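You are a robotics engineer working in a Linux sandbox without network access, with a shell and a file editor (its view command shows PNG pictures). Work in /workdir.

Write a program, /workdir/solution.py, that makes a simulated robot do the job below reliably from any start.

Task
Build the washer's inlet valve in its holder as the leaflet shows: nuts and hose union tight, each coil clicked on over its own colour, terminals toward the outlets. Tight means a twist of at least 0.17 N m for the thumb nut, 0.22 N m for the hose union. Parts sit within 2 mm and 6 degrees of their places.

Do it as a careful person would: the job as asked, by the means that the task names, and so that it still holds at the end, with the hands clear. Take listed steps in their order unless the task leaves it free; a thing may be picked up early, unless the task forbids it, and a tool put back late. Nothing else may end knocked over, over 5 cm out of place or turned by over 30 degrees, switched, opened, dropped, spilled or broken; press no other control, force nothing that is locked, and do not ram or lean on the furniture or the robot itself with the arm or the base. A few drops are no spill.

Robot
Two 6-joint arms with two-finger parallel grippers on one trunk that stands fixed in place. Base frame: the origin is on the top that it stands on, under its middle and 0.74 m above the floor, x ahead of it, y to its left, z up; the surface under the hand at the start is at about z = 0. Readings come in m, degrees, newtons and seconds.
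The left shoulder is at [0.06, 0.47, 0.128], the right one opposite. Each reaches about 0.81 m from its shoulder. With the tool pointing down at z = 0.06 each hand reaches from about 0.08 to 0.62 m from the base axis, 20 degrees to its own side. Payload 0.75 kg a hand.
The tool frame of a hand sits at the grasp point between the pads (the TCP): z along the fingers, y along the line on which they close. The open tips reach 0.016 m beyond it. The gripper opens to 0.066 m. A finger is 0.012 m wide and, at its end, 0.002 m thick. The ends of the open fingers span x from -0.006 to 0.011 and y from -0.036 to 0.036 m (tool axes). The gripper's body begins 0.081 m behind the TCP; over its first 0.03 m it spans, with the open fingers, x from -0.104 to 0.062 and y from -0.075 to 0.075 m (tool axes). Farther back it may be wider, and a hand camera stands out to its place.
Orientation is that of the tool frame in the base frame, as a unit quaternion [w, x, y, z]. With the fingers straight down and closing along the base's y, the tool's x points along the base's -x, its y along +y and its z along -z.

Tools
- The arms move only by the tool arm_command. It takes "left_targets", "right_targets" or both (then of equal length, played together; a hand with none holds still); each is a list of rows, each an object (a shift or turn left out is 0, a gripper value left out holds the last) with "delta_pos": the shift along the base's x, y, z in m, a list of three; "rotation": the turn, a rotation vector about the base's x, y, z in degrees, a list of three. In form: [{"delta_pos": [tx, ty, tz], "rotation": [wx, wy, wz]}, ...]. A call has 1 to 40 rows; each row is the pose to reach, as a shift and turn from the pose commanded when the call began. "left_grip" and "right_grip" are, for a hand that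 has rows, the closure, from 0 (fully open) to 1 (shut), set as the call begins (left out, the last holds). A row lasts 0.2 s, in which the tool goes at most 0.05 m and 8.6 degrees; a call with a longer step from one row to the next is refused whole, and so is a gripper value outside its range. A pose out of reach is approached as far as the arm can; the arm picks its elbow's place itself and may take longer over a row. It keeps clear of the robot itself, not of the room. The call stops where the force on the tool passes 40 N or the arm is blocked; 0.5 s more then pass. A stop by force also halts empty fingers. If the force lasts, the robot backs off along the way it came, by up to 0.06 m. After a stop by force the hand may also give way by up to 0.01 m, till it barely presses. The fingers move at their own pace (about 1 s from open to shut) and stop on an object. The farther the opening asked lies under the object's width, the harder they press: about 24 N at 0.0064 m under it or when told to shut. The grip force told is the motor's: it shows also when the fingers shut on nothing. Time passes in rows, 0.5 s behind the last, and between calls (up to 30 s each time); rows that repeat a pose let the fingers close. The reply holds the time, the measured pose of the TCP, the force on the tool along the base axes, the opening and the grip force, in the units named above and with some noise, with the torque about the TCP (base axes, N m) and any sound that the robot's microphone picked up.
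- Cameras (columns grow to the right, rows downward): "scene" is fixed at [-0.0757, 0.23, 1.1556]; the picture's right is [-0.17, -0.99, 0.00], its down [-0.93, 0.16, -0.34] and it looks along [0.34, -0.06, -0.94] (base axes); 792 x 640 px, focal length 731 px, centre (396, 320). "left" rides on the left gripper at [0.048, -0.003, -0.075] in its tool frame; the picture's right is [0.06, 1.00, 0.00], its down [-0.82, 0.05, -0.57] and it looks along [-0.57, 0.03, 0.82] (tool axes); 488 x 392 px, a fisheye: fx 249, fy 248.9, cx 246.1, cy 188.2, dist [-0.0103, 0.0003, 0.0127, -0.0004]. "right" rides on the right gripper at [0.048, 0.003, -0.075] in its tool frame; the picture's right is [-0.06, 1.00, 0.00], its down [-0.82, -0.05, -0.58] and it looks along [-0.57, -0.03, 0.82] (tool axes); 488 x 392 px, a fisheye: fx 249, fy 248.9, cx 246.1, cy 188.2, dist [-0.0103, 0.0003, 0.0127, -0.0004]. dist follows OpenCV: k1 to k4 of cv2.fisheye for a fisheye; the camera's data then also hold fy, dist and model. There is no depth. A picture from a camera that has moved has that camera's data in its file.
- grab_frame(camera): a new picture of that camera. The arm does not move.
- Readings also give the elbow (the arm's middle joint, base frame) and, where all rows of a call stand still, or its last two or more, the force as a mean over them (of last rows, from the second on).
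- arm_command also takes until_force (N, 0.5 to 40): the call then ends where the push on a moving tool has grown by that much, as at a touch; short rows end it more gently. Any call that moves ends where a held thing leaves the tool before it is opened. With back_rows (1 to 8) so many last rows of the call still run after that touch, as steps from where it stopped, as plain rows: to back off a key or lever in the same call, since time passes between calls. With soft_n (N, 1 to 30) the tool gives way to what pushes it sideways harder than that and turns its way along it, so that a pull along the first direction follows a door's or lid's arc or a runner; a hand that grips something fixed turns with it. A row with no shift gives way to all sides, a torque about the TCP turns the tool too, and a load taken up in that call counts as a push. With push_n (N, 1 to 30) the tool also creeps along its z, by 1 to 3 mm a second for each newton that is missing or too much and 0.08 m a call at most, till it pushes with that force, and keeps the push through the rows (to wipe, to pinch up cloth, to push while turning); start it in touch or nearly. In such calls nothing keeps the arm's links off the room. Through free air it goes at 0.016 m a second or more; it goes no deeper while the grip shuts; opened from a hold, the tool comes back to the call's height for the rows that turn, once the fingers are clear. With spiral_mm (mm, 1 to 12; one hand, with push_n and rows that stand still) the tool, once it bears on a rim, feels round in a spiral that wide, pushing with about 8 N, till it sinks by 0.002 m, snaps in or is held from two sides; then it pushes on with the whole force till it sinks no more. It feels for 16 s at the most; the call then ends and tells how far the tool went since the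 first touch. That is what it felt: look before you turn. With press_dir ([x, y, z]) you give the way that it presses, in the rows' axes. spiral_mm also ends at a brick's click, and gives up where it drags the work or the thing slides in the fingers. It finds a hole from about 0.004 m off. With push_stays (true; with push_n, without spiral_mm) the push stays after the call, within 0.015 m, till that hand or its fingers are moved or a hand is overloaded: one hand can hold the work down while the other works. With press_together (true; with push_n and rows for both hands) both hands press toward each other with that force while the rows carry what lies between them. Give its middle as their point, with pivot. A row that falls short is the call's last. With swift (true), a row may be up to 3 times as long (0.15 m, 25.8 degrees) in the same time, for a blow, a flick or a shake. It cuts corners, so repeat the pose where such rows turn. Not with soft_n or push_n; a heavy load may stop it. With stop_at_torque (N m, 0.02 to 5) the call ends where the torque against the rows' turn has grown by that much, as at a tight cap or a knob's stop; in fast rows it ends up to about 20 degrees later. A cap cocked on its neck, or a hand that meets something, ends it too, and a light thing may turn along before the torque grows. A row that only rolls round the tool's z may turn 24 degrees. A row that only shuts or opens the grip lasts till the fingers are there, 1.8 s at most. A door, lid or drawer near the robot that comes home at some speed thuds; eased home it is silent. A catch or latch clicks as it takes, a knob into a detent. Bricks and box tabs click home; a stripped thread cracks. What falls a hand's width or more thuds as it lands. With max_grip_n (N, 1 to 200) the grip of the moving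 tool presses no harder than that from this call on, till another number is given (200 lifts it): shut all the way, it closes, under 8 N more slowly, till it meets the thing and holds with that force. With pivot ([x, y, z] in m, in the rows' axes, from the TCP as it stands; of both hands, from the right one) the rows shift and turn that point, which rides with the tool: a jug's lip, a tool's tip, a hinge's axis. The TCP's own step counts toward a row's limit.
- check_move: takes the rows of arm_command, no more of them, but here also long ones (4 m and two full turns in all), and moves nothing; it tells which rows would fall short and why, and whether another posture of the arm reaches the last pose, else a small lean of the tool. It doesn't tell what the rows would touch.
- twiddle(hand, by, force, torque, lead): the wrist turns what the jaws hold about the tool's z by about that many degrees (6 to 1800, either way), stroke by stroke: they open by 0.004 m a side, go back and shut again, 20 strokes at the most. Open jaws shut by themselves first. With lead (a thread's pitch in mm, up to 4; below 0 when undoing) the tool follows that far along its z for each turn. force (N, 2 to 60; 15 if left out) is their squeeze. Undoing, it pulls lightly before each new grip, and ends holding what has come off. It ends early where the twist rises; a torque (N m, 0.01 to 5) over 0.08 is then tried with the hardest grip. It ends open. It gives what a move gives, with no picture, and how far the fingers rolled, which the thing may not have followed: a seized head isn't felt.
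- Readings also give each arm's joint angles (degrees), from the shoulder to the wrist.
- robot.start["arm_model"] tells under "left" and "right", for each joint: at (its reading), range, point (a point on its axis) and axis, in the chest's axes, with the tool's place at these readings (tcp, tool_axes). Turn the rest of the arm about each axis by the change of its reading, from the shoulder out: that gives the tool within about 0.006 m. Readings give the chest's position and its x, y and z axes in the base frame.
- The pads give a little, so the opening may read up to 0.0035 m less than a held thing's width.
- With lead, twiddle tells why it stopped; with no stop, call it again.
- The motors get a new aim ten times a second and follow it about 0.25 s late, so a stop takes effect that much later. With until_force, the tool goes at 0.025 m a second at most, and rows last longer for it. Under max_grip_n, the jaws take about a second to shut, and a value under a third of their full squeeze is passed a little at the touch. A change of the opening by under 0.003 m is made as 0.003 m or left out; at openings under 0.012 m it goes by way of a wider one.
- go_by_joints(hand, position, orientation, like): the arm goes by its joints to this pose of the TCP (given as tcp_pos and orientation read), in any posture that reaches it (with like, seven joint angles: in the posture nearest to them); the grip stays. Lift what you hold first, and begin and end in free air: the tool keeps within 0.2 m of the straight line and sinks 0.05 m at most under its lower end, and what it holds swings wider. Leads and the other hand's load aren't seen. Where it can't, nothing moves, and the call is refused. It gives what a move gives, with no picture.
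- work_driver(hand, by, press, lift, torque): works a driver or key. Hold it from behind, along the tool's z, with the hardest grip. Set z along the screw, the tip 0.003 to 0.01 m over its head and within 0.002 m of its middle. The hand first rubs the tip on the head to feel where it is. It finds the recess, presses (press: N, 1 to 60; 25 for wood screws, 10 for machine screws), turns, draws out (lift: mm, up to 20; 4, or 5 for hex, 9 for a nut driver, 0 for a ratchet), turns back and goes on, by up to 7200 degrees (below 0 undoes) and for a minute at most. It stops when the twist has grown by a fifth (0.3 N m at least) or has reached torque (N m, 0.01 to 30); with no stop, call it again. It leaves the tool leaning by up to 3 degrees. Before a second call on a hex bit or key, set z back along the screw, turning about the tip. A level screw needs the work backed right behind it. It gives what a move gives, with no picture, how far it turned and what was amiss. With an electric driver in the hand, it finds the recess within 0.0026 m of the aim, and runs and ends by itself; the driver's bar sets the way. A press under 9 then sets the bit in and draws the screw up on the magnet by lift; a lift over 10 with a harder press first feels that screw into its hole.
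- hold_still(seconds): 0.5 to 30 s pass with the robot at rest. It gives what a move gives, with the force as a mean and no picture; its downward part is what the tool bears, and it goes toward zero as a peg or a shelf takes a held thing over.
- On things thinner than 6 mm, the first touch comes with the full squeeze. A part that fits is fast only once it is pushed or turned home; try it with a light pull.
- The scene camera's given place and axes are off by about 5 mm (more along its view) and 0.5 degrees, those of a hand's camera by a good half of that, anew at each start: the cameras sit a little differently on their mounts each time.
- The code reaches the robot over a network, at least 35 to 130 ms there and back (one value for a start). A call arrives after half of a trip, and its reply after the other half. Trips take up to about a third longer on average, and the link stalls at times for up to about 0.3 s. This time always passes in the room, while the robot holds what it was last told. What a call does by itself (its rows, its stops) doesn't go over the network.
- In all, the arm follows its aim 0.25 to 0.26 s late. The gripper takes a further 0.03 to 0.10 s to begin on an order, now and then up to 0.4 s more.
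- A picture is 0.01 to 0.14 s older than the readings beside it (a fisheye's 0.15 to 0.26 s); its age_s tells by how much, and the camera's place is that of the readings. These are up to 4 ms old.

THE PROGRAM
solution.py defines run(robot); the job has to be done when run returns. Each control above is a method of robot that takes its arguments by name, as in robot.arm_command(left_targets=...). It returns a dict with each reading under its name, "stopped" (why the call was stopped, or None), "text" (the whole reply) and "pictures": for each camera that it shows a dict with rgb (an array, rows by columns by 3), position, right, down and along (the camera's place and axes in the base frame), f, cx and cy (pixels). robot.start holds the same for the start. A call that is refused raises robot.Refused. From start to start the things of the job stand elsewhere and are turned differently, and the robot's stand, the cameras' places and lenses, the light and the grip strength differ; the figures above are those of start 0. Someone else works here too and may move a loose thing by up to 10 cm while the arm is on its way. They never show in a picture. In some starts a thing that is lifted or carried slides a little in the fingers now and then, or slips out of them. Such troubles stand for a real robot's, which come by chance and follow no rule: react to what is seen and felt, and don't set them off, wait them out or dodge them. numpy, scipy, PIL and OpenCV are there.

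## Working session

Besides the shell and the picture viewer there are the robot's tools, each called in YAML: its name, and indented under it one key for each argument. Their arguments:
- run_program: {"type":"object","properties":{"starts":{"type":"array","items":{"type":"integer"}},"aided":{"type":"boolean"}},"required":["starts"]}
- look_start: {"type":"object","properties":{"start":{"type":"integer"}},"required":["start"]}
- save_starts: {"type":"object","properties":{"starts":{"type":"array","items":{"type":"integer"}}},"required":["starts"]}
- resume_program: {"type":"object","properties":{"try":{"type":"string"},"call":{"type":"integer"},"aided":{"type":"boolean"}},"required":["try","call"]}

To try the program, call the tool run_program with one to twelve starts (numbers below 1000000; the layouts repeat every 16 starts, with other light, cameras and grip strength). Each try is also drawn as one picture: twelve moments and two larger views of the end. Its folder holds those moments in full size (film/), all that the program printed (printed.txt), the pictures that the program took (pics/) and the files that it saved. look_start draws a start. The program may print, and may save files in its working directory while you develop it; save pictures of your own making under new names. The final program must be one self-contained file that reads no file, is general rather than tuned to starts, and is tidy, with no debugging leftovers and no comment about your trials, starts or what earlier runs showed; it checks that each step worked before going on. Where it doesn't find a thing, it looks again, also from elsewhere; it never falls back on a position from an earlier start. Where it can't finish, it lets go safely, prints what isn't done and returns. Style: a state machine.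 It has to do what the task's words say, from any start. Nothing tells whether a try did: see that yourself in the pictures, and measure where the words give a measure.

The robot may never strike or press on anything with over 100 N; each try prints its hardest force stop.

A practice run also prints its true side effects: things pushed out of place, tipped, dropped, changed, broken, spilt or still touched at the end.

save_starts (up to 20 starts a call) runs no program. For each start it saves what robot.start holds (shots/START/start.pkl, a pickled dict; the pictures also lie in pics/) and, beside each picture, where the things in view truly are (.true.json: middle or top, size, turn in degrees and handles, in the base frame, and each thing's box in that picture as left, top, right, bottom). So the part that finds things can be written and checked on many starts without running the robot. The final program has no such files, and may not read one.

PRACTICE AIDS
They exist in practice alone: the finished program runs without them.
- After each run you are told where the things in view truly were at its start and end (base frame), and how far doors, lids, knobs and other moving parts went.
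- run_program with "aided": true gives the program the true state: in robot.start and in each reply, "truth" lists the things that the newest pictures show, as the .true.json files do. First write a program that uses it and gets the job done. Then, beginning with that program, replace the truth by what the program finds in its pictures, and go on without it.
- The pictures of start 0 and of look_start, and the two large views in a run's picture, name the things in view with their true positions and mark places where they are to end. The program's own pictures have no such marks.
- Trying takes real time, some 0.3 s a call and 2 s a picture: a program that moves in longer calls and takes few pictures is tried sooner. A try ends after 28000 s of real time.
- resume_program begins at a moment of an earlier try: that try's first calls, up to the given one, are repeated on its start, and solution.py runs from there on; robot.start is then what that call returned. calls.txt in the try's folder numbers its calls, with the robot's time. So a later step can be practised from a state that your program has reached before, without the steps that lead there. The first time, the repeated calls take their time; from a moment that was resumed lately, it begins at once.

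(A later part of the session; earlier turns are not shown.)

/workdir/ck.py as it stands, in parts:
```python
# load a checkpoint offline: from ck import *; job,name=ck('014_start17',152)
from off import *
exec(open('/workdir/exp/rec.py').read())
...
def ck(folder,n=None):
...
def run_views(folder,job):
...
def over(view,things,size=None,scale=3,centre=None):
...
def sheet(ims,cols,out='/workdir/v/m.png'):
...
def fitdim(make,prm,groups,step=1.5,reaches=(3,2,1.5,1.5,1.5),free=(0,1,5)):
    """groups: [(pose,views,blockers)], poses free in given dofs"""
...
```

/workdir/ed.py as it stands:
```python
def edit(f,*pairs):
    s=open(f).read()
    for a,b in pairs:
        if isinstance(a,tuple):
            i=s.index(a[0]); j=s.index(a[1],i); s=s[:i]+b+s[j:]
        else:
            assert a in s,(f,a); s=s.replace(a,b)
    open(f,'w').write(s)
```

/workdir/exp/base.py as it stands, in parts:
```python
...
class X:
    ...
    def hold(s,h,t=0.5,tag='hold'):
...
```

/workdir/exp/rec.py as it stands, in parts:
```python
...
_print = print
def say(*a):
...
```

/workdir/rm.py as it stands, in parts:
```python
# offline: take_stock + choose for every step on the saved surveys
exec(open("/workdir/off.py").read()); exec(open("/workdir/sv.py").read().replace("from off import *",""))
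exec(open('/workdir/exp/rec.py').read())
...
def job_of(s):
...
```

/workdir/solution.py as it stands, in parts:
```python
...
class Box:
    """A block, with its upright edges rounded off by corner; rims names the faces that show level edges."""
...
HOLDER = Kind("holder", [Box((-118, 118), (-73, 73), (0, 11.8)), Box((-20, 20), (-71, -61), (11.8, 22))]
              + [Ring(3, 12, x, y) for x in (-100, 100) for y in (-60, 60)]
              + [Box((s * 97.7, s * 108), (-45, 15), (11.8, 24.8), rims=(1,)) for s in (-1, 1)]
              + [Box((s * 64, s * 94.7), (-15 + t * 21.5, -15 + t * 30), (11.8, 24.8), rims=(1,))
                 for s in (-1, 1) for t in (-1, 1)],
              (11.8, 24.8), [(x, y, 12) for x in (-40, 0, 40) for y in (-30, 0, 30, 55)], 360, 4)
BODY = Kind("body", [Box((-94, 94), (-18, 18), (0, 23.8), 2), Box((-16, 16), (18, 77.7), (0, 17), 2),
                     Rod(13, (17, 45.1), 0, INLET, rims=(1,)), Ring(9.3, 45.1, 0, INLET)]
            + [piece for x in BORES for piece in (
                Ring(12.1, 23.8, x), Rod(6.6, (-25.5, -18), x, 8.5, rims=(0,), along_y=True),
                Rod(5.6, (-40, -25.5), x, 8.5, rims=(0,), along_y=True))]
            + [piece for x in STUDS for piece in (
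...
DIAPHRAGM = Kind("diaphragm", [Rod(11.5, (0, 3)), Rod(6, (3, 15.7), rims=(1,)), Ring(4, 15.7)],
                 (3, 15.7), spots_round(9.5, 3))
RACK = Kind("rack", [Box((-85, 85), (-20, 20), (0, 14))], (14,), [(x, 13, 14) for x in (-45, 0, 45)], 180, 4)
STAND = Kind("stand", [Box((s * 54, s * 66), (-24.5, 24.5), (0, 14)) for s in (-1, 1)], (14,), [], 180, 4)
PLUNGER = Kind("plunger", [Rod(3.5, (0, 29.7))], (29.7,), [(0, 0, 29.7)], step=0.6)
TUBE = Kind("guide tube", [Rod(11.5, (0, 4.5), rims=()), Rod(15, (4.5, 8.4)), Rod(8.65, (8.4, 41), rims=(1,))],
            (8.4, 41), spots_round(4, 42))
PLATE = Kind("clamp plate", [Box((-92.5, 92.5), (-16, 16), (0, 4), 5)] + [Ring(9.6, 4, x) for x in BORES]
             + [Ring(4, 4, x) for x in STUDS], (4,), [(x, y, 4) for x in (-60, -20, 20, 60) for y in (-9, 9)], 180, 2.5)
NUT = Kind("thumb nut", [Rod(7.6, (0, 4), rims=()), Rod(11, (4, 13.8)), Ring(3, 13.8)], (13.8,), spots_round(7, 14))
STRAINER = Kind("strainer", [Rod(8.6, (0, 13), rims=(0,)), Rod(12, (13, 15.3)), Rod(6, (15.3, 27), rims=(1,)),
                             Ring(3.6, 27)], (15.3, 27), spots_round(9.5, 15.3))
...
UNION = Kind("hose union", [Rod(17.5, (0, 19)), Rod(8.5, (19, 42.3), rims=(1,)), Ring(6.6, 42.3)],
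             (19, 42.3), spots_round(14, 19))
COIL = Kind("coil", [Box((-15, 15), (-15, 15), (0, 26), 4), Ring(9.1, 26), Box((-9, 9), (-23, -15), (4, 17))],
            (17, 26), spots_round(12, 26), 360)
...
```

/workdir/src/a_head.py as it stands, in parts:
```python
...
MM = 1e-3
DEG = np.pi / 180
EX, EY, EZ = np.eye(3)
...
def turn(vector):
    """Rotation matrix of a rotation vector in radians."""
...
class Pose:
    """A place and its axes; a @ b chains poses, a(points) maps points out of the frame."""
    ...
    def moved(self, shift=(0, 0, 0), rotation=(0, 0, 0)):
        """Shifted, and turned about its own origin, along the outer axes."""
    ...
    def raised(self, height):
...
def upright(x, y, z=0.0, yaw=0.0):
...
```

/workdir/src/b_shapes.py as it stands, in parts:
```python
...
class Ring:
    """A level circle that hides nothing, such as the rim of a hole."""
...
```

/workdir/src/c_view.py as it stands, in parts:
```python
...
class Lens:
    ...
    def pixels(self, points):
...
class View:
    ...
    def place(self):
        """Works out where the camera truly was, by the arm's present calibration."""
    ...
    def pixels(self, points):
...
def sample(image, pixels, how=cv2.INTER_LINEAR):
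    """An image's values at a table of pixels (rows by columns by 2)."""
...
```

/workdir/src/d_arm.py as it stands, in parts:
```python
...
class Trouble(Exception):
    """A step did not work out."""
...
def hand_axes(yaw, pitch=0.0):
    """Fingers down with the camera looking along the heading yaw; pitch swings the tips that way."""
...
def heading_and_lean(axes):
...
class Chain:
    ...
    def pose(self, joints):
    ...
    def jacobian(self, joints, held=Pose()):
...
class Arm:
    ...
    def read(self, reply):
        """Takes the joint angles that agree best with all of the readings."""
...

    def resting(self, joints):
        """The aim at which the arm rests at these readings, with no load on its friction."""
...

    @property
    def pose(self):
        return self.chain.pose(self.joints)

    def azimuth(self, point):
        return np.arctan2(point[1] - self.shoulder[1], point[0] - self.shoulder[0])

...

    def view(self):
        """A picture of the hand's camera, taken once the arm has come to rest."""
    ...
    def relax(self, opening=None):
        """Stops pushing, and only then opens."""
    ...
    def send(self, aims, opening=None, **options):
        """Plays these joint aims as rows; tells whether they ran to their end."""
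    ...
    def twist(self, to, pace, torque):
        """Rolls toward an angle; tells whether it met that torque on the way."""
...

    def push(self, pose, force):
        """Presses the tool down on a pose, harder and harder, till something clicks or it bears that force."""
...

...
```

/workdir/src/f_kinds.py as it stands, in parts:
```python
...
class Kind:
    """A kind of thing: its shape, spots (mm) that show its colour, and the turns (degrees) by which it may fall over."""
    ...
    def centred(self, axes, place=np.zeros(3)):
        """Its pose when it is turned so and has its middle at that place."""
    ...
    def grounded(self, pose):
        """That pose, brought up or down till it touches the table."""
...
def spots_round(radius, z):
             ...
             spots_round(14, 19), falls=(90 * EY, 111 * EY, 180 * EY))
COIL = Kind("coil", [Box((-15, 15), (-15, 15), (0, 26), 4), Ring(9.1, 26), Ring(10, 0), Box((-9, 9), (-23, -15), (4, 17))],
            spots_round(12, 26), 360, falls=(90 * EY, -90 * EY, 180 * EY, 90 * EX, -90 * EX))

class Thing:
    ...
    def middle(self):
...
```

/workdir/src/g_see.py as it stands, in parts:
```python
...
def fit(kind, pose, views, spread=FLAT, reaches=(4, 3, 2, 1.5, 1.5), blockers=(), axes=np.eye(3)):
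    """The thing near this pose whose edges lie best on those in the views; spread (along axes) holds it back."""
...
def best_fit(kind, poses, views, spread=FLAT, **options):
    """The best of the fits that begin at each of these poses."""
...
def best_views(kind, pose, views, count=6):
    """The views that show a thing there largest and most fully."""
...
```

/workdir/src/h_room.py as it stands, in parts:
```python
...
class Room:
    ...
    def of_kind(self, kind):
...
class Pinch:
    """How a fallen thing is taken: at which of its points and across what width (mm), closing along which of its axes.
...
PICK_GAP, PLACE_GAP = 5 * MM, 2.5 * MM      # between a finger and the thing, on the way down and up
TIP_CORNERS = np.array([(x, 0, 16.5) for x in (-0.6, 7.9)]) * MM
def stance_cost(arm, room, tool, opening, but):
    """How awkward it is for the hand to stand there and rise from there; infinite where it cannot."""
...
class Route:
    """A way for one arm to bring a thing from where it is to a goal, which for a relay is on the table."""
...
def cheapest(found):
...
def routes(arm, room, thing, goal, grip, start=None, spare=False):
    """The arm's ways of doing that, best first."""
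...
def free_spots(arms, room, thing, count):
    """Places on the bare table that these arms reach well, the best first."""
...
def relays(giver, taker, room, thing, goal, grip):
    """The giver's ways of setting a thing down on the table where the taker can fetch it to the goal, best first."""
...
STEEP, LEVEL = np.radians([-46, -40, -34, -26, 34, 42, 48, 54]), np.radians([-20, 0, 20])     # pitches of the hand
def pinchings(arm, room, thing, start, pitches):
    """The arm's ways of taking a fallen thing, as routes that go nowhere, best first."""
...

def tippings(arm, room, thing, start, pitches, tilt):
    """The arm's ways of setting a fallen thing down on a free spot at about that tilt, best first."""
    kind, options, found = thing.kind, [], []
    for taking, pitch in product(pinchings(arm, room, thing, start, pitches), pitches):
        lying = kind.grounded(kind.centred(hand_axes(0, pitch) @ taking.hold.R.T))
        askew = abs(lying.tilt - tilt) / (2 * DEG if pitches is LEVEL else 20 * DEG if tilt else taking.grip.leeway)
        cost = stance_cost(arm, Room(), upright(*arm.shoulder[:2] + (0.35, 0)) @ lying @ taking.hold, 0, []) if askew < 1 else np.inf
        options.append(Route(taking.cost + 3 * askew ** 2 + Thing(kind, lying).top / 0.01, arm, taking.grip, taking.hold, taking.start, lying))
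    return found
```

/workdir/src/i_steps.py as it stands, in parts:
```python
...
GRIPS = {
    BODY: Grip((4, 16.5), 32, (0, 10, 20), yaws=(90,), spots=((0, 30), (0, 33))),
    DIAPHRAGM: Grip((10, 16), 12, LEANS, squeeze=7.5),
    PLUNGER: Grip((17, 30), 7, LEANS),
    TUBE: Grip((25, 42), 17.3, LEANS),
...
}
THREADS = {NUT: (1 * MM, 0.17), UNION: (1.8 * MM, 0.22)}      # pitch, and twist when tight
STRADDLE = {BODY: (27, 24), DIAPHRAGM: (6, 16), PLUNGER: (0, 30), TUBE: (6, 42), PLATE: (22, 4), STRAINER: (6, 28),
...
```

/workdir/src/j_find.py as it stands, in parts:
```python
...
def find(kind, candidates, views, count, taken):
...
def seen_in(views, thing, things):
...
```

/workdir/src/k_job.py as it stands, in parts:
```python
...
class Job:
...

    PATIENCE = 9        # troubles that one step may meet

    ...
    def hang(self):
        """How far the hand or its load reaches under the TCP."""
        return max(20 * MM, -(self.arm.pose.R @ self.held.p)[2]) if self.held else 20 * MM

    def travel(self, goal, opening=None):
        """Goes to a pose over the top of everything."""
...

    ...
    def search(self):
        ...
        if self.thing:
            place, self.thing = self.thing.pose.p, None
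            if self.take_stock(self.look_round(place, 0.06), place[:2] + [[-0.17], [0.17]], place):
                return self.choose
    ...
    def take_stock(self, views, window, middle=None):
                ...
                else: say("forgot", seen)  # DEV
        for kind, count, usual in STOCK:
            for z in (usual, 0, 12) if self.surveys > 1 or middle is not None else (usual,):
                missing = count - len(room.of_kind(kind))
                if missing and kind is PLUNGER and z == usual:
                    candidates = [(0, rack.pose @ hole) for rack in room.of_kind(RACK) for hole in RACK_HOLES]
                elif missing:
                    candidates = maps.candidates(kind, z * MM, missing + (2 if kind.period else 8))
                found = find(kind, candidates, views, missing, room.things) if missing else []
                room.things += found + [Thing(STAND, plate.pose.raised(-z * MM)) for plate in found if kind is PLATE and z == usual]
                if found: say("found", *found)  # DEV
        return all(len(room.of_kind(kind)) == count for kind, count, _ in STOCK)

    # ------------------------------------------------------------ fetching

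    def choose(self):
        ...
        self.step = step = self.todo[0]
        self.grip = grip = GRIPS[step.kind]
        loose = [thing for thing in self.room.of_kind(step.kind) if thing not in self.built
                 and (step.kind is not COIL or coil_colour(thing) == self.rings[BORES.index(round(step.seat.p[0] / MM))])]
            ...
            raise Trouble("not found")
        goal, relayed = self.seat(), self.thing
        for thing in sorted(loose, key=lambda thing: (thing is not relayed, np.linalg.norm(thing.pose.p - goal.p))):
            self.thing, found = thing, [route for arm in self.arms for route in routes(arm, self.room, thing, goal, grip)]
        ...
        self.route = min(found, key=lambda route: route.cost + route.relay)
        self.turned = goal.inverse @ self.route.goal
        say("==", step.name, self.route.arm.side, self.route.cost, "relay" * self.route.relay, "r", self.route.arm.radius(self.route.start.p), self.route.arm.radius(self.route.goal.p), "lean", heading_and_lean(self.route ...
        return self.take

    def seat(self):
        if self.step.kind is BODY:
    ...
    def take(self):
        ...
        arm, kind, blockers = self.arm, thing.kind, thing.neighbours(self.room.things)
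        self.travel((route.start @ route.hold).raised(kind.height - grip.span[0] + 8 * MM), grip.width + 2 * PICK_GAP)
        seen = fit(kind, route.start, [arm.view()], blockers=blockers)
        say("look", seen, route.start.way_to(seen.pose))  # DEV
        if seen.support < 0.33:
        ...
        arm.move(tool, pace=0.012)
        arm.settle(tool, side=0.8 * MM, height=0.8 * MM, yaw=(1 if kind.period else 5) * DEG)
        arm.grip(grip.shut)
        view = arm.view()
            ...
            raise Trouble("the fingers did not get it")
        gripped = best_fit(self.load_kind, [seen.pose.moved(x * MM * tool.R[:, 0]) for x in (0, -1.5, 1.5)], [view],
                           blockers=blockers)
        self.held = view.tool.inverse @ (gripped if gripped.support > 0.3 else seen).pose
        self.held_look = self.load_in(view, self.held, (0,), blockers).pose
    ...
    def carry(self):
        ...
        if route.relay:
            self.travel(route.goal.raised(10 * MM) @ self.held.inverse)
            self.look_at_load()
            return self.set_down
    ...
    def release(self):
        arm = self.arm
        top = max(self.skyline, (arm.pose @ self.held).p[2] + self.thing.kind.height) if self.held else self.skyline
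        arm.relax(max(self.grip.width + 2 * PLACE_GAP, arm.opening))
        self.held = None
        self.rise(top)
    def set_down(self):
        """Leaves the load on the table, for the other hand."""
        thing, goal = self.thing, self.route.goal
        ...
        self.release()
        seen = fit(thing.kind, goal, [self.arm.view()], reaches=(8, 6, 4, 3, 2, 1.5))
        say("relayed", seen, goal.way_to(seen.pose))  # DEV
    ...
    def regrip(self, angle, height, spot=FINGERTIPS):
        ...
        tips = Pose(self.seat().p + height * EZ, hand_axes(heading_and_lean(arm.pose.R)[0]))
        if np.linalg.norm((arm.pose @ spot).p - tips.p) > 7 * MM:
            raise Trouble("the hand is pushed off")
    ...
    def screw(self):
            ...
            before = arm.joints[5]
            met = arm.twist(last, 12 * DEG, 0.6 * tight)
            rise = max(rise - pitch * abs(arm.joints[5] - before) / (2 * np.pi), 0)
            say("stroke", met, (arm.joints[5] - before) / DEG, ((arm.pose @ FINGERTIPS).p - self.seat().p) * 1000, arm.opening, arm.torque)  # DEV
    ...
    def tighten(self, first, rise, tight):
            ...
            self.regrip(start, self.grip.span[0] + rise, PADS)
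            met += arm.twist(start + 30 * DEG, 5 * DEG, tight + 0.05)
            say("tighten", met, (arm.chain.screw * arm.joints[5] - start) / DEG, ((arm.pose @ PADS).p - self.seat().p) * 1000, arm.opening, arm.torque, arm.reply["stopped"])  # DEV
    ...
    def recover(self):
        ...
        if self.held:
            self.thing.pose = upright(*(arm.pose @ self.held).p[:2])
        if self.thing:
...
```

```bash
cd /workdir && cat > t.py <<'E'
from ed import edit
s=open('src/h_room.py').read()
s=s[:s.index("def tippings(")]+'''def tippings(arm, room, thing, start, pitches, tilt):
    """The arm's ways of setting a fallen thing down on a free spot at about that tilt, best first."""
    kind, options, found = thing.kind, {}, []
    for taking, pitch in product(pinchings(arm, room, thing, start, pitches), pitches):
        lying = Thing(kind, kind.grounded(kind.centred(hand_axes(0, pitch) @ taking.hold.R.T)))
        askew = abs(lying.pose.tilt - tilt) / (2 * DEG if pitches is LEVEL else 20 * DEG if tilt else taking.grip.leeway)
        if askew < 1:
            cost = taking.cost + 3 * askew ** 2 + (lying.middle[2] - 15 * MM) / (8 * MM) * (kind is COIL)
            options.setdefault((pitch, round(lying.pose.tilt / DEG), round(lying.top / MM)), (cost, taking, lying.pose))
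    spots = list(free_spots([arm], room, thing, 5)) if options else []
    for cost, taking, lying in sorted(options.values(), key=lambda option: option[0]):
        if not any(route.cost < cost + 0.6 for route in found):
            for spot, heading in product(spots, np.arange(8) * 45 * DEG):
                goal = upright(*spot, arm.azimuth(spot) + heading) @ lying
                more = stance_cost(arm, room, goal @ taking.hold, taking.grip.width + 2 * PICK_GAP, [thing])
                found.append(Route(cost + more, arm, taking.grip, taking.hold, taking.start, goal, True))
    return cheapest(found)


def turnings(arms, room, thing):
    """The ways of giving a fallen thing a quarter turn toward standing, or of moving it to where that is easier."""
    def best(start, pitches, tilt):
        return cheapest(route for arm in arms for route in tippings(arm, room, thing, start, pitches, tilt))

    tilt = 90 * DEG if thing.pose.tilt > 150 * DEG else 0
    found = best(thing.pose, STEEP, tilt)
    if not any(route.cost < 6 for route in found):
        for move in best(thing.pose, LEVEL, thing.pose.tilt)[:12]:
            move.cost += min([route.cost for route in best(move.goal, STEEP, tilt)] + [np.inf]) + 1
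            found.append(move)
            if move.cost < 6:
                break
    return cheapest(found)
'''
open('src/h_room.py','w').write(s)
edit('src/i_steps.py',("THREADS = ",'''PINCHES = {
    DIAPHRAGM: [Pinch((0, 0, 1.5), 23, 45, squeeze=5)],
    PLUNGER: [Pinch((0, 0, 21), 7, 3)],
    TUBE: [Pinch((0, 0, 6.5), 30, 25)],
    NUT: [Pinch((0, 0, 9), 22, 25)],
    STRAINER: [Pinch((0, 0, 14), 24, 35)],
    UNION: [Pinch((0, 0, 10), 35, 35)],
    COIL: [Pinch((0, 0, 13), 30, 30, EX), Pinch((0, -4, 10.5), 38, 30)],
}
THREADS = '''))
edit('src/k_job.py',
("        return max(20 * MM, -(self.arm.pose.R @ self.held.p)[2]) if self.held else 20 * MM\n",
 "        return max(20 * MM, self.arm.pose.p[2] - self.load.bottom) if self.held else 20 * MM\n"),
("    def travel(self",'''    @property
    def load(self):
        return Thing(self.thing.kind, self.arm.pose @ self.held)

    def travel(self'''),
("            place, self.thing = self.thing.pose.p, None\n","            self.room.things.remove(self.thing)\n            place, self.thing = self.thing.middle, None\n"),
(("        for kind, count, usual in STOCK:\n            for z","        return all(len("),'''        for kind, count, usual in STOCK:
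            missing = count - len(room.of_kind(kind))
            if missing:
                stances = [] if kind is PLUNGER else [Pose(usual * MM * EZ)]
                if self.surveys > 1 or middle is not None:
                    stances += [stance.raised(z * MM) for stance in kind.stances for z in (0, 12)][usual == 0:]
                candidates = [one for stance in stances for one in maps.candidates(kind, stance, missing + (2 if kind.period else 8))]
                if kind is PLUNGER:
                    candidates += [(0.3, rack.pose @ hole) for rack in room.of_kind(RACK) for hole in RACK_HOLES]
                found = find(kind, candidates, views, missing, room.things)
                room.things += found + [Thing(STAND, plate.pose.raised(-usual * MM)) for plate in found
                                        if kind is PLATE and not room.of_kind(STAND) and plate.bottom > 13 * MM]
                if found: say("found", *found)  # DEV
'''),
("        self.grip = grip = GRIPS[step.kind]\n",""),
("        goal, relayed = self.seat(), self.thing\n","        relayed = self.thing\n"),
(("        for thing in sorted(loose","        self.turned = "),'''        for thing in sorted(loose, key=lambda thing: (thing is not relayed, np.linalg.norm(thing.pose.p - self.seat().p))):
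            found = turnings(self.arms, self.room, thing) if thing.fallen else self.bringings(thing, thing is relayed)
            if found:
                break
        else:
            raise Trouble("no hand can bring it from where it is")
        self.thing, self.route = thing, min(found, key=lambda route: route.cost + route.relay)
        self.grip = self.route.grip
'''),
("self.turned = goal.inverse @","self.turned = self.seat().inverse @"),
('heading_and_lean(self.route.hold.R)[1][:2] / DEG)','np.arccos(-(self.route.start @ self.route.hold).R[2, 2]) / DEG, np.arccos(-(self.route.goal @ self.route.hold).R[2, 2]) / DEG, "tilt", self.route.start.tilt / DEG, self.route.goal.tilt / DEG)'),
("    def seat(self):",'''    def bringings(self, thing, relayed):
        """The ways of bringing a standing thing to its seat, with one hand or by way of the table."""
        goal, grip = self.seat(), GRIPS[thing.kind]
        found = [route for arm in self.arms for route in routes(arm, self.room, thing, goal, grip)]
        if any(route.cost < grip.detour or relayed for route in found):
            return found
        return found + relays(self.nearer_arm(thing.pose.p), self.nearer_arm(goal.p), self.room, thing, goal, grip)

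    def seat(self):'''),
(("        self.travel((route.start @ route.hold).raised(",'        say("look"'),'''        tool = route.start @ route.hold
        self.travel(tool.raised(thing.top + 8 * MM - tool(TIP_CORNERS)[:, 2].min()), grip.width + 2 * PICK_GAP)
        seen = best_fit(kind, [route.start.moved(1.5 * shift) for shift in FEELERS[1:6]], [arm.view()], blockers=blockers)
'''),
("yaw=(1 if kind.period else 5) * DEG)\n        arm.grip","yaw=(1 if kind.period else 2 if thing.fallen else 5) * DEG)\n        arm.grip"),
(("        gripped = best_fit(","        self.held = view.tool"),'''        along = np.cross(tool.R[:, 1], EZ) * MM
        gripped = best_fit(self.load_kind, [seen.pose.moved(x * along) for x in (0, -1.5, 1.5)], [view], blockers=blockers)
'''),
("            self.travel(route.goal.raised(10 * MM) @ self.held.inverse)\n","            self.travel((route.goal @ route.hold).raised(10 * MM))\n"),
("        top = max(self.skyline, (arm.pose @ self.held).p[2] + self.thing.kind.height) if self.held else self.skyline\n        arm.relax(max(self.grip.width + 2 * PLACE_GAP, arm.opening))\n",
 "        top = max(self.skyline, self.load.top) if self.held else self.skyline\n        arm.relax(max(self.grip.width + 2 * (PICK_GAP if self.route.relay else PLACE_GAP), arm.opening))\n"),
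(('        """Leaves the load on the table, for','        seen = fit(thing.kind, goal'),'''        """Leaves the load on the table: for the other hand, or to drop into a better stance."""
        thing, goal = self.thing, self.route.goal
        self.lower(thing.kind.grounded(goal @ self.route.hold @ self.held))
        self.release()
        if thing.fallen:
            thing.pose, self.troubles = goal, self.troubles + 1
            return self.search if self.troubles <= self.PATIENCE else self.give_up
'''),
("        if np.linalg.norm((arm.pose @ spot).p - tips.p) > 7 * MM:","        if np.hypot(*((arm.pose @ spot).p - tips.p)[:2]) > 6 * MM:"),
("tight + 0.05)","1.3 * tight)"),
("            met = arm.twist(last, 12 * DEG, 0.6 * tight)\n","            arm.bear_down(1.5 * MM)\n            met = arm.twist(last, 12 * DEG, 0.6 * tight)\n"),
("            self.thing.pose = upright(*(arm.pose @ self.held).p[:2])","            self.thing.pose = upright(*self.load.middle[:2])"),
("    PATIENCE = 9 ","    PATIENCE = 12"),
)
edit('src/d_arm.py',("    def push(self",'''    def bear_down(self, depth):
        """Aims the shoulder so far past its friction that the hand presses lightly, and follows down by that depth."""
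        change = -depth / self.chain.jacobian(self.joints)[1][2, 1]
        self.aim = self.aim.copy()
        self.aim[1] = self.resting(self.joints)[1] + change + np.sign(change) * self.BAND[1]

    def push(self'''))
E
python3 t.py && grep -n "bear_down" -B3 -A3 src/k_job.py
```

```text
381-        for _ in range(int(2 * np.pi * (rise / pitch + 4) / (last - first))):
382-            self.regrip(first, grip.span[0] + rise)
383-            before = arm.joints[5]
384:            arm.bear_down(1.5 * MM)
385-            met = arm.twist(last, 12 * DEG, 0.6 * tight)
386-            rise = max(rise - pitch * abs(arm.joints[5] - before) / (2 * np.pi), 0)
387-            say("stroke", met, (arm.joints[5] - before) / DEG, ((arm.pose @ FINGERTIPS).p - self.seat().p) * 1000, arm.opening, arm.torque)  # DEV
```

```bash
cd /workdir && cat > t.py <<'E'
from ed import edit
edit('src/d_arm.py',("        self.aim = self.aim.copy()\n        self.aim[1] = self.resting(self.joints)[1] + change + np.sign(change) * self.BAND[1]\n",
"        shoulder = self.resting(self.joints)[1] + change + np.sign(change) * self.BAND[1]\n        self.send([np.r_[self.aim[0], shoulder, self.aim[2:]]])\n"))
E
python3 t.py; cat > t2.py <<'E'
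exec(open('rm.py').read().split("if __name__")[0])
for s in map(int,sys.argv[1:]):
    L=[]; say=lambda *a: L.append(a) if a[0]=='   cand' else 0
    t0=time.time(); j,ok=job_of(s); T=truth(s); err=[]
    for th in j.room.things:
        c=th.middle if th.kind not in (BODY,COIL) else None
        if c is not None and th.kind not in (HOLDER,RACK,STAND): err.append((min(np.hypot(*(np.array(t['centre'][:2])-c[:2])) for t in T)*1000,th.kind.name))
    rej=[(a[1].kind.name,round(a[1].support,2)) for a in L if a[1] not in j.room.things and min(np.linalg.norm(a[1].pose.p-t.pose.p) for t in j.room.things if t.kind is a[1].kind)>.01]
    print(s,ok,'%.0fs'%(time.time()-t0),'minsup',sorted((round(t.support,2),t.kind.name) for t in j.room.things)[:2],'far',[(int(e),n) for e,n in err if e>13],'others',rej,flush=True)
E
(OMP_NUM_THREADS=1 python3 t2.py 17 18 19 20 22 23 > v/a.txt 2>&1 &  OMP_NUM_THREADS=1 python3 t2.py 24 26 27 28 30 31 > v/b.txt 2>&1; wait); cat v/a.txt v/b.txt | cut -c1-300
```

```text
17 True 35s minsup [(np.float64(0.53), 'plunger'), (np.float64(0.54), 'plunger')] far [(111, 'hose union'), (113, 'thumb nut'), (82, 'thumb nut')] others [('rack', np.float64(0.57))]
18 True 34s minsup [(np.float64(0.45), 'strainer'), (np.float64(0.54), 'plunger')] far [(98, 'hose union'), (124, 'thumb nut'), (160, 'thumb nut')] others [('clamp plate', np.float64(0.44)), ('rack', np.float64(0.64))]
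19 True 34s minsup [(np.float64(0.55), 'strainer'), (np.float64(0.6), 'plunger')] far [(67, 'hose union'), (173, 'thumb nut'), (102, 'thumb nut')] others [('body', np.float64(0.43)), ('clamp plate', np.float64(0.56)), ('clamp plate', np.float64(0.53)), ('rack', np.float64(0.62))]
20 True 33s minsup [(np.float64(0.48), 'plunger'), (np.float64(0.52), 'strainer')] far [(90, 'hose union'), (159, 'thumb nut'), (146, 'thumb nut')] others [('clamp plate', np.float64(0.52)), ('clamp plate', np.float64(0.44)), ('rack', np.float64(0.65))]
22 True 34s minsup [(np.float64(0.54), 'strainer'), (np.float64(0.55), 'clamp plate')] far [(87, 'hose union'), (102, 'thumb nut'), (121, 'thumb nut')] others [('rack', np.float64(0.72))]
23 True 36s minsup [(np.float64(0.55), 'plunger'), (np.float64(0.56), 'strainer')] far [(59, 'hose union'), (128, 'thumb nut'), (185, 'thumb nut')] others [('clamp plate', np.float64(0.53)), ('clamp plate', np.float64(0.51)), ('rack', np.float64(0.58))]
24 True 35s minsup [(np.float64(0.45), 'body'), (np.float64(0.48), 'plunger')] far [(115, 'hose union'), (89, 'thumb nut'), (92, 'thumb nut')] others [('clamp plate', np.float64(0.54)), ('clamp plate', np.float64(0.46)), ('rack', np.float64(0.62))]
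26 True 34s minsup [(np.float64(0.58), 'plunger'), (np.float64(0.65), 'plunger')] far [(96, 'hose union'), (88, 'thumb nut'), (84, 'thumb nut')] others [('clamp plate', np.float64(0.48)), ('rack', np.float64(0.66)), ('rack', np.float64(0.65))]
27 True 34s minsup [(np.float64(0.51), 'plunger'), (np.float64(0.52), 'plunger')] far [(82, 'hose union'), (99, 'thumb nut'), (162, 'thumb nut'), (78, 'guide tube')] others [('holder', np.float64(0.42)), ('body', np.float64(0.43)), ('rack', np.float64(0.6))]
28 True 33s minsup [(np.float64(0.61), 'strainer'), (np.float64(0.62), 'plunger')] far [(84, 'hose union'), (92, 'thumb nut'), (128, 'thumb nut')] others [('body', np.float64(0.42)), ('clamp plate', np.float64(0.47)), ('rack', np.float64(0.6))]
30 True 34s minsup [(np.float64(0.51), 'strainer'), (np.float64(0.54), 'plunger')] far [(129, 'hose union'), (62, 'thumb nut'), (136, 'thumb nut')] others [('clamp plate', np.float64(0.45)), ('rack', np.float64(0.57))]
31 True 36s minsup [(np.float64(0.53), 'plunger'), (np.float64(0.6), 'plunger')] far [(176, 'hose union'), (116, 'thumb nut'), (65, 'thumb nut')] others [('holder', np.float64(0.43)), ('body', np.float64(0.45)), ('clamp plate', np.float64(0.49)), ('rack', np.float64(0.61))]
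```

```bash
cd /workdir && grep -n "!!" runs/028_start33/say.txt | tail -12 | cut -c1-120; ls runs/028_start33 runs/030_start34 | grep search; cat > fs.py <<'E'
# fs.py RUN n : redo the search that began at checkpoint n, offline, then plan
exec(open('/workdir/off.py').read()); exec(open('/workdir/ck.py').read().replace('from off import *',''))
say=lambda *a: _print(*map(_fmt,a))
run=sys.argv[1]; VV=None
for n in map(int,sys.argv[2:]):
    job,name=ck(run,n)
    if VV is None: VV=run_views(run,job)
    V=[v for k,v in VV.items() if n<k<=n+16][:4]; th=job.thing; job.room.things.remove(th); place=th.middle; job.thing=None; t0=time.time(); old=list(job.room.things)
    say=lambda *a: _print(*map(_fmt,a),*['tilt %.0f'%(x.pose.tilt/DEG) for x in a if isinstance(x,Thing)])
    print(job.take_stock(V,place[:2]+[[-.17],[.17]],place),'%.0f s'%(time.time()-t0)); t0=time.time()
    try: job.choose()
    except Trouble as e: print(e)
    print('%.0f s'%(time.time()-t0),job.route.goal.p)
    sheet([over(v,[job.thing],300) for v in V],4)
E
python3 fs.py 030_start34 1474
```

```text
76:335/593 !! right plunger: it is no longer where it was
97:522/924 !! right plunger: it does not sit in its seat
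147:751/1261 !! clamp plate: it does not go in
167:826/1392 !! left thumb nut: the left arm was stopped: stopped in row 5 (left hand): the held thing left the tool; th
205:996/1703 !! left thumb nut: it does not come tight
253:1185/2006 !! left thumb nut: it does not come tight
301:1378/2313 !! left thumb nut: it does not come tight
349:1557/2605 !! left thumb nut: it does not come tight
350:1560/2609 !! Not done: left thumb nut, right thumb nut, strainer, seal, hose union, middle coil, left coil, right co
ck338_search.pkl
ck525_search.pkl
ck829_search.pkl
ck1215_search.pkl
ck1317_search.pkl
ck1474_search.pkl
   cand coil [189.1 -12.2  -0. ] y90.1 s0.72 0.77 [1.73 1.38 0.54] tilt 0
   cand coil [189.3 -12.3  26.1] y-88.6 s0.67 0.79 [1.37 1.02 0.3 ] tilt 180
found coil [189.1 -12.2  -0. ] y90.1 s0.72 tilt 0
True 14 s
== middle coil left 0.88  r 0.50 0.45 lean 0.002878 0.11 tilt 0.002878 0.11
0 s [0.29 0.08 0.04]
```

```bash
cd /workdir && cat > t.py <<'E'
exec(open('/workdir/off.py').read()); exec(open('/workdir/ck.py').read().replace('from off import *',''))
job,name=ck('030_start34',1474); V=run_views('030_start34',job)
up=fit(COIL,upright(.1618,-.0003,0,-90*DEG),[V[1462]])
fl=fit(COIL,upright(.1893,-.0123,0,-88.6*DEG)@Pose((0,0,.026),turn(np.pi*EY)),[V[k] for k in (1477,1480,1483,1486,1490)])
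ims=[over(V[k],[fl],260,5) for k in (1477,1480,1483,1486)]+[over(V[1490],[fl],520,4).resize((260,260))]+[over(V[k],[],None,5) and Image.new('RGB',(1,1)) for k in ()]
def raw(v,t,size,scale):
    c=v.pixels(t.middle[None])[0]; h=size/scale/2
    return Image.fromarray(v.rgb).resize((size,size),Image.BICUBIC,box=(c[0]-h,c[1]-h,c[0]+h,c[1]+h))
ims=[raw(V[k],fl,400,6) for k in (1477,1480,1483,1486)]+[over(V[k],[fl],400,6) for k in (1477,1480,1483,1486)]
sheet(ims,4)
E
python3 t.py
```

```text
(no output)
```

View /workdir/v/m.png

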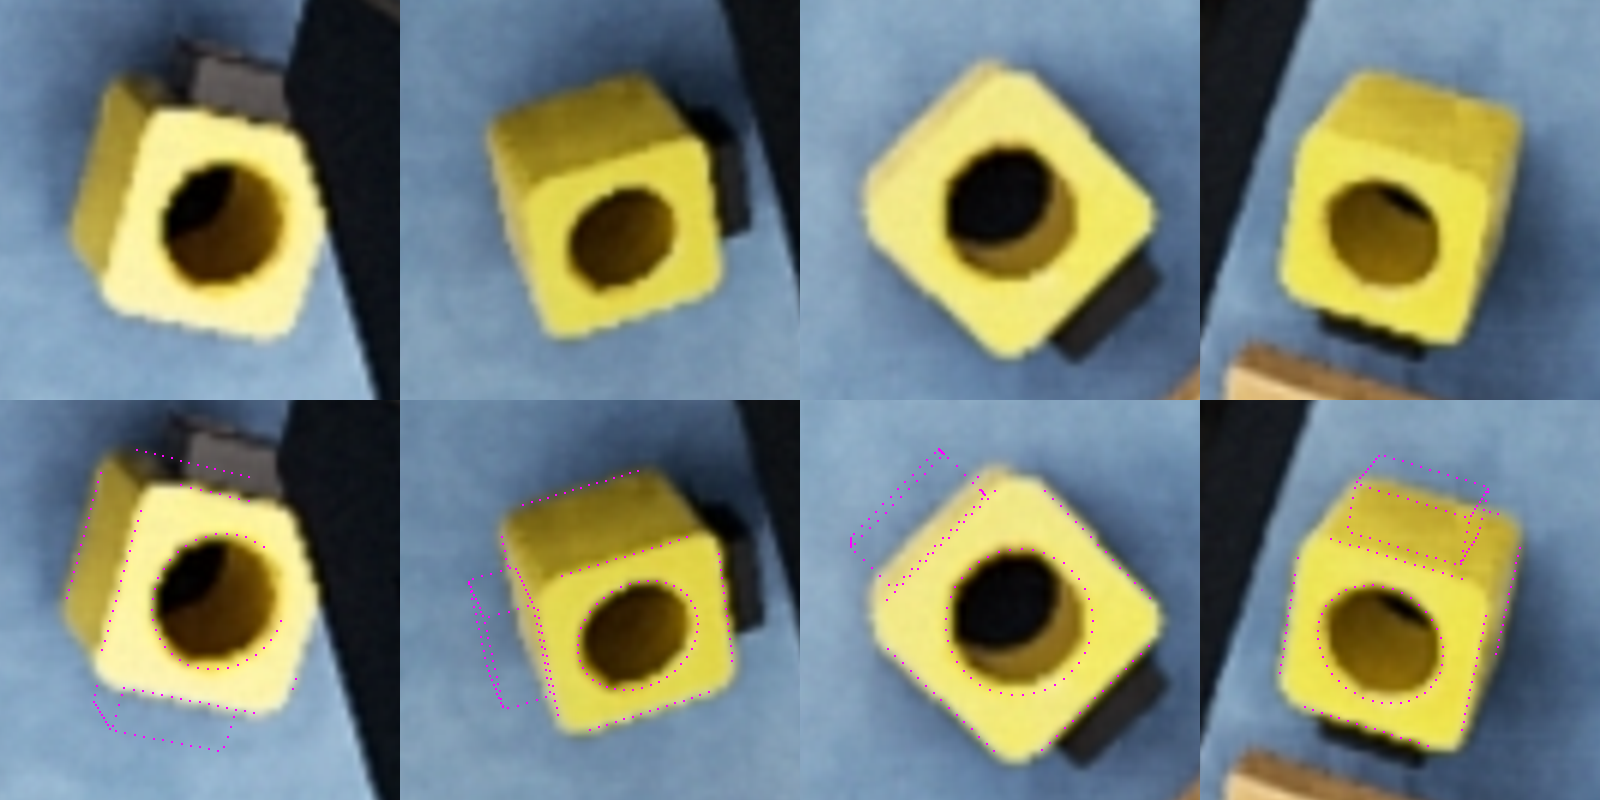

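```bash
cd /workdir && cat > t.py <<'E'
exec(open('/workdir/off.py').read()); exec(open('/workdir/ck.py').read().replace('from off import *',''))
job,name=ck('030_start34',1474); V=run_views('030_start34',job)
FV=[V[k] for k in (1477,1480,1483,1486,1490)]
up=fit(COIL,upright(.1618,-.0003,0,-90*DEG),[V[1462],V[1458]])
fl=fit(COIL,upright(.1893,-.0123,0,91.4*DEG)@Pose((0,0,.026),turn(np.pi*EY)),FV)
u2=fit(COIL,upright(.3242,-.0808,0,-74.5*DEG),[V[1433],V[1440]])
mk=lambda w,y,z0,z1,r0,r1,a,h:[Box((-a,a),(-a,a),(0,h),4),Ring(r1,h),Ring(r0,0),Box((-w,w),(-y,-15),(z0,z1))]
prm,P=fitdim(mk,dict(w=9,y=23,z0=5,z1=17,r0=9.3,r1=9.1,a=15,h=26),[(up.pose,[V[1462],V[1458]],[]),(fl.pose,FV,[]),(u2.pose,[V[1433],V[1440]],[])],reaches=(4,3,2,1.5,1.5))
COIL.shape=mk(**prm); fl.pose=P[1]; up.pose=P[0]
print(fit(COIL,fl.pose,FV[:4]).support,fit(COIL,upright(.1891,-.0122,0,90.1*DEG),FV[:4]).support,fit(COIL,fl.pose,FV[4:]).support,fit(COIL,upright(.1891,-.0122,0,90.1*DEG),FV[4:]).support)
ims=[over(V[k],[fl],400,6) for k in (1477,1480,1483)]+[over(V[1490],[fl],400,3),over(V[1462],[up],400,3),over(V[1458],[up],400,3)]
sheet(ims,3)
E
python3 t.py
```

```text
{'w': 8.85, 'y': 22.77, 'z0': 4.02, 'z1': 17.75, 'r0': 9.14, 'r1': 9.05, 'a': 15.15, 'h': 26.23} [array([161.64,  -0.28,   0.06]), array([189.32, -12.36,  26.13]), array([324.17, -80.77,   0.16])]
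0.8100575038186357 0.7443977022990622 0.7210106849907796 0.6451248378761635
```

View /workdir/v/m.png

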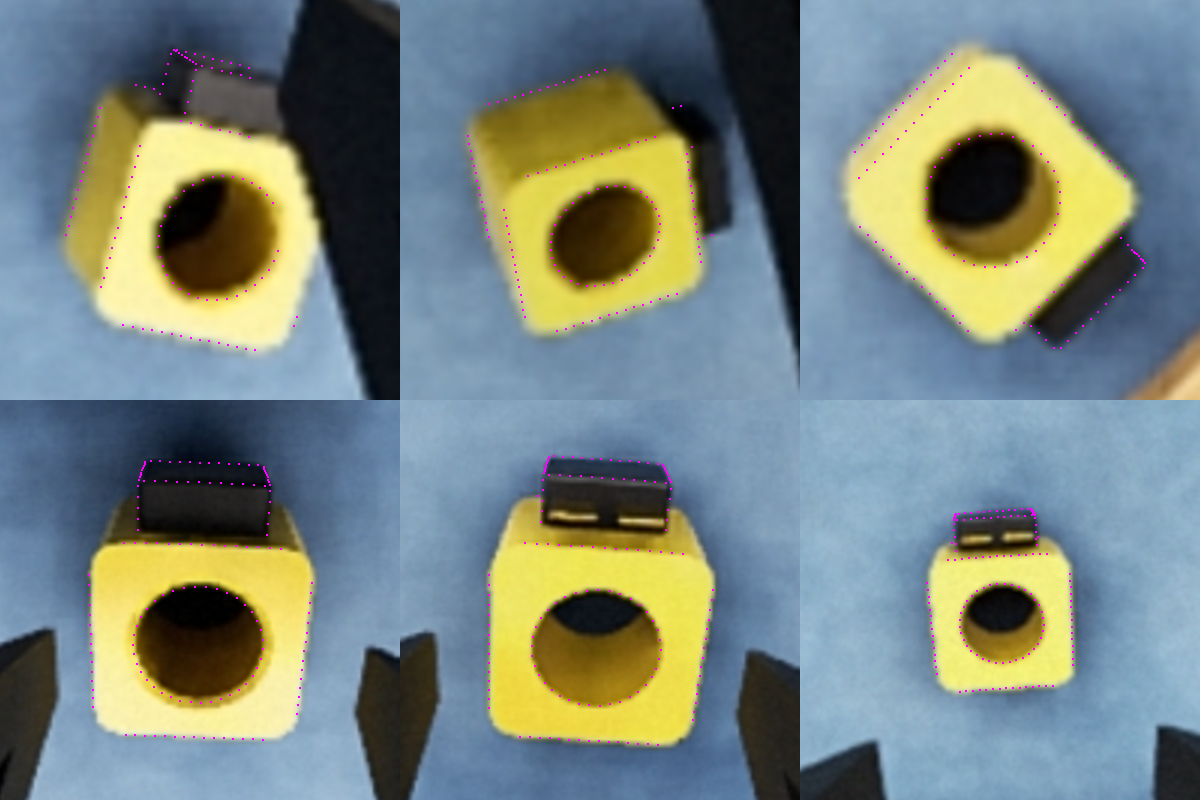

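```bash
cd /workdir && cat > t.py <<'E'
exec(open('/workdir/off.py').read()); exec(open('/workdir/ck.py').read().replace('from off import *',''))
job,name=ck('030_start34',1474); V=run_views('030_start34',job)
FV=[V[k] for k in (1477,1480,1483,1486,1490)]
up=fit(COIL,upright(.1618,-.0003,0,-90*DEG),[V[1462],V[1458]])
UV=[V[k] for k in V if k>=1313 and k<=1331 or k in(1433,1440,1287)]
def raw(v,t,size,scale):
    c=v.pixels(t.pose(np.array([[0,-.017,.02]])))[0]; h=size/scale/2
    return Image.fromarray(v.rgb).resize((size,size),Image.BICUBIC,box=(c[0]-h,c[1]-h,c[0]+h,c[1]+h))
u2=fit(COIL,upright(.3242,-.0808,0,-74.5*DEG),[V[1433],V[1440]])
UV=best_views(COIL,u2.pose,UV,5)
# brightest gold position: scan (y,z) for yellow-ness at blade x=+-4.5
best=[]
for y in np.arange(-23,-15.5,.25):
  for z in np.arange(17,27,.25):
    P=u2.pose(np.array([[s*x,y,z] for s in(-1,1) for x in(3.5,4.5,5.5)])*MM); Q=u2.pose(np.array([[0,y,z]])*MM)
    best.append((np.mean([sample(v.image,v.pixels(P)[None])[0][:,0].mean()-sample(v.image,v.pixels(Q)[None])[0][:,0].mean() for v in UV]),y,z))
print(sorted(best)[::-1][:8])
sheet([raw(v,u2,300,5) for v in UV],5)
E
python3 t.py
```

```text
[(np.float32(68.37388), np.float64(-19.5), np.float64(26.75)), (np.float32(67.29712), np.float64(-19.5), np.float64(26.5)), (np.float32(65.742325), np.float64(-19.25), np.float64(26.25)), (np.float32(65.69226), np.float64(-19.25), np.float64(26.0)), (np.float32(65.111206), np.float64(-19.5), np.float64(26.25)), (np.float32(64.38816), np.float64(-19.25), np.float64(25.75)), (np.float32(64.00442), np.float64(-19.25), np.float64(26.5)), (np.float32(63.864502), np.float64(-18.75), np.float64(24.0))]Traceback (most recent call last):
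  File "/workdir/t.py", line 18, in <module>
    sheet([raw(v,u2,300,5) for v in UV],5)
           ~~~^^^^^^^^^^^^
  File "/workdir/t.py", line 8, in raw
    return Image.fromarray(v.rgb).resize((size,size),Image.BICUBIC,box=(c[0]-h,c[1]-h,c[0]+h,c[1]+h))
           ~~~~~~~~~~~~~~~~~~~~~~~~~~~~~^^^^^^^^^^^^^^^^^^^^^^^^^^^^^^^^^^^^^^^^^^^^^^^^^^^^^^^^^^^^^
    im = self.im.resize(size, resample, box)
ValueError: box can't exceed original image size
```

View /workdir/v/m.png

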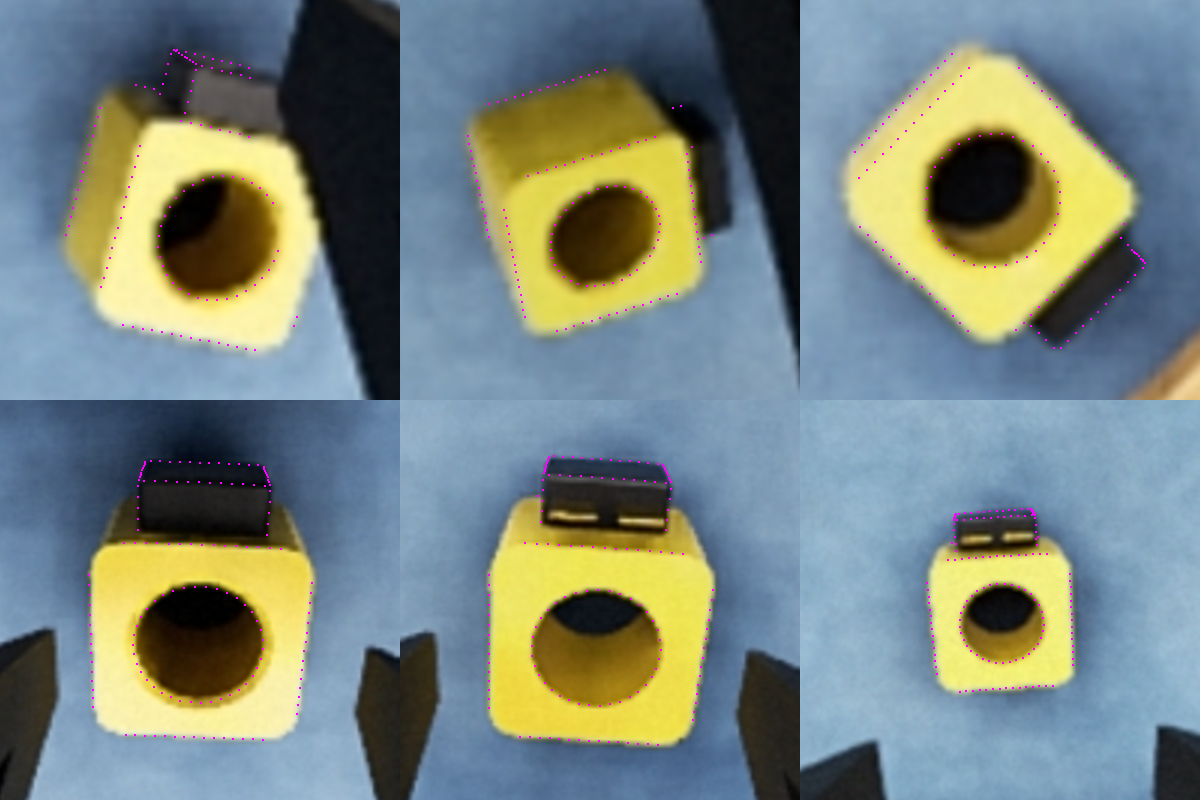

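```bash
cd /workdir && cat > t.py <<'E'
from ed import edit
edit('src/f_kinds.py',(('COIL = Kind("coil"','            spots_round(12, 26)'),'''COIL = Kind("coil", [Box((-15.1, 15.1), (-15.1, 15.1), (0, 26.1), 4), Ring(9.1, 26.1), Ring(9.1, 0),
                     Box((-8.9, 8.9), (-22.8, -15), (4, 17.8))]
            + [Box((s * 1.7, s * 7), (-19.5, -18.6), (17.8, 25), rims=(1,)) for s in (-1, 1)],
'''))
E
python3 t.py; python3 fs.py 030_start34 1474; python3 fs.py 028_start33 829; cat > t2.py <<'E'
exec(open('rm.py').read().split("if __name__")[0])
say=lambda *a:0
for s in (17,20,24):
    j,ok=job_of(s); A,V=survey(s); out=[]
    for t in j.room.things:
        if t.kind in (COIL,NUT):
            f=seen_in(V,Thing(t.kind,t.pose@Pose((0,0,t.kind.height),turn(np.pi*EY))),[o for o in j.room.things if o is not t]); out.append('%s %.2f/%.2f'%(t.kind.name[-4:],t.support,f.support))
    print(s,out)
E
python3 t2.py
```

```text
   cand coil [189.2 -12.2  26.1] y-88.8 s0.81 0.79 [1.37 1.02 0.3 ] tilt 180
   cand coil [189.2 -12.2  -0. ] y90.9 s0.67 0.71 [1.73 1.38 0.54] tilt 0
found coil [189.2 -12.2  26.1] y-88.8 s0.81 tilt 180
True 22 s
== middle coil right 1.71 relay r 0.48 0.35 lean 40.00 48.00 tilt 180.00 92.00
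2 s [ 0.39 -0.37  0.02]
   cand thumb nut [140.9   5.3  -0.1] y0.0 s0.53 0.80 [1.74 1.28 0.7 ] tilt 0
   cand thumb nut [139.8   4.4  13.9] y180.0 s0.59 0.72 [1.53 1.01 0.39] tilt 180
found thumb nut [140.9   5.3  -0.1] y0.0 s0.53 tilt 0
True 2 s
== left thumb nut left 1.47  r 0.47 0.39 lean 0.0002259 0.07294 tilt 0.0002259 0.07294
1 s [0.3  0.16 0.04]
17 ['coil 0.74/0.70', 'coil 0.68/0.64', 'coil 0.70/0.68', ' nut 0.66/0.33', ' nut 0.67/0.36']
20 ['coil 0.79/0.75', 'coil 0.76/0.75', 'coil 0.80/0.75', ' nut 0.80/0.39', ' nut 0.77/0.33']
24 ['coil 0.88/0.85', 'coil 0.86/0.81', 'coil 0.62/0.68', ' nut 0.87/0.49', ' nut 0.81/0.36']
```

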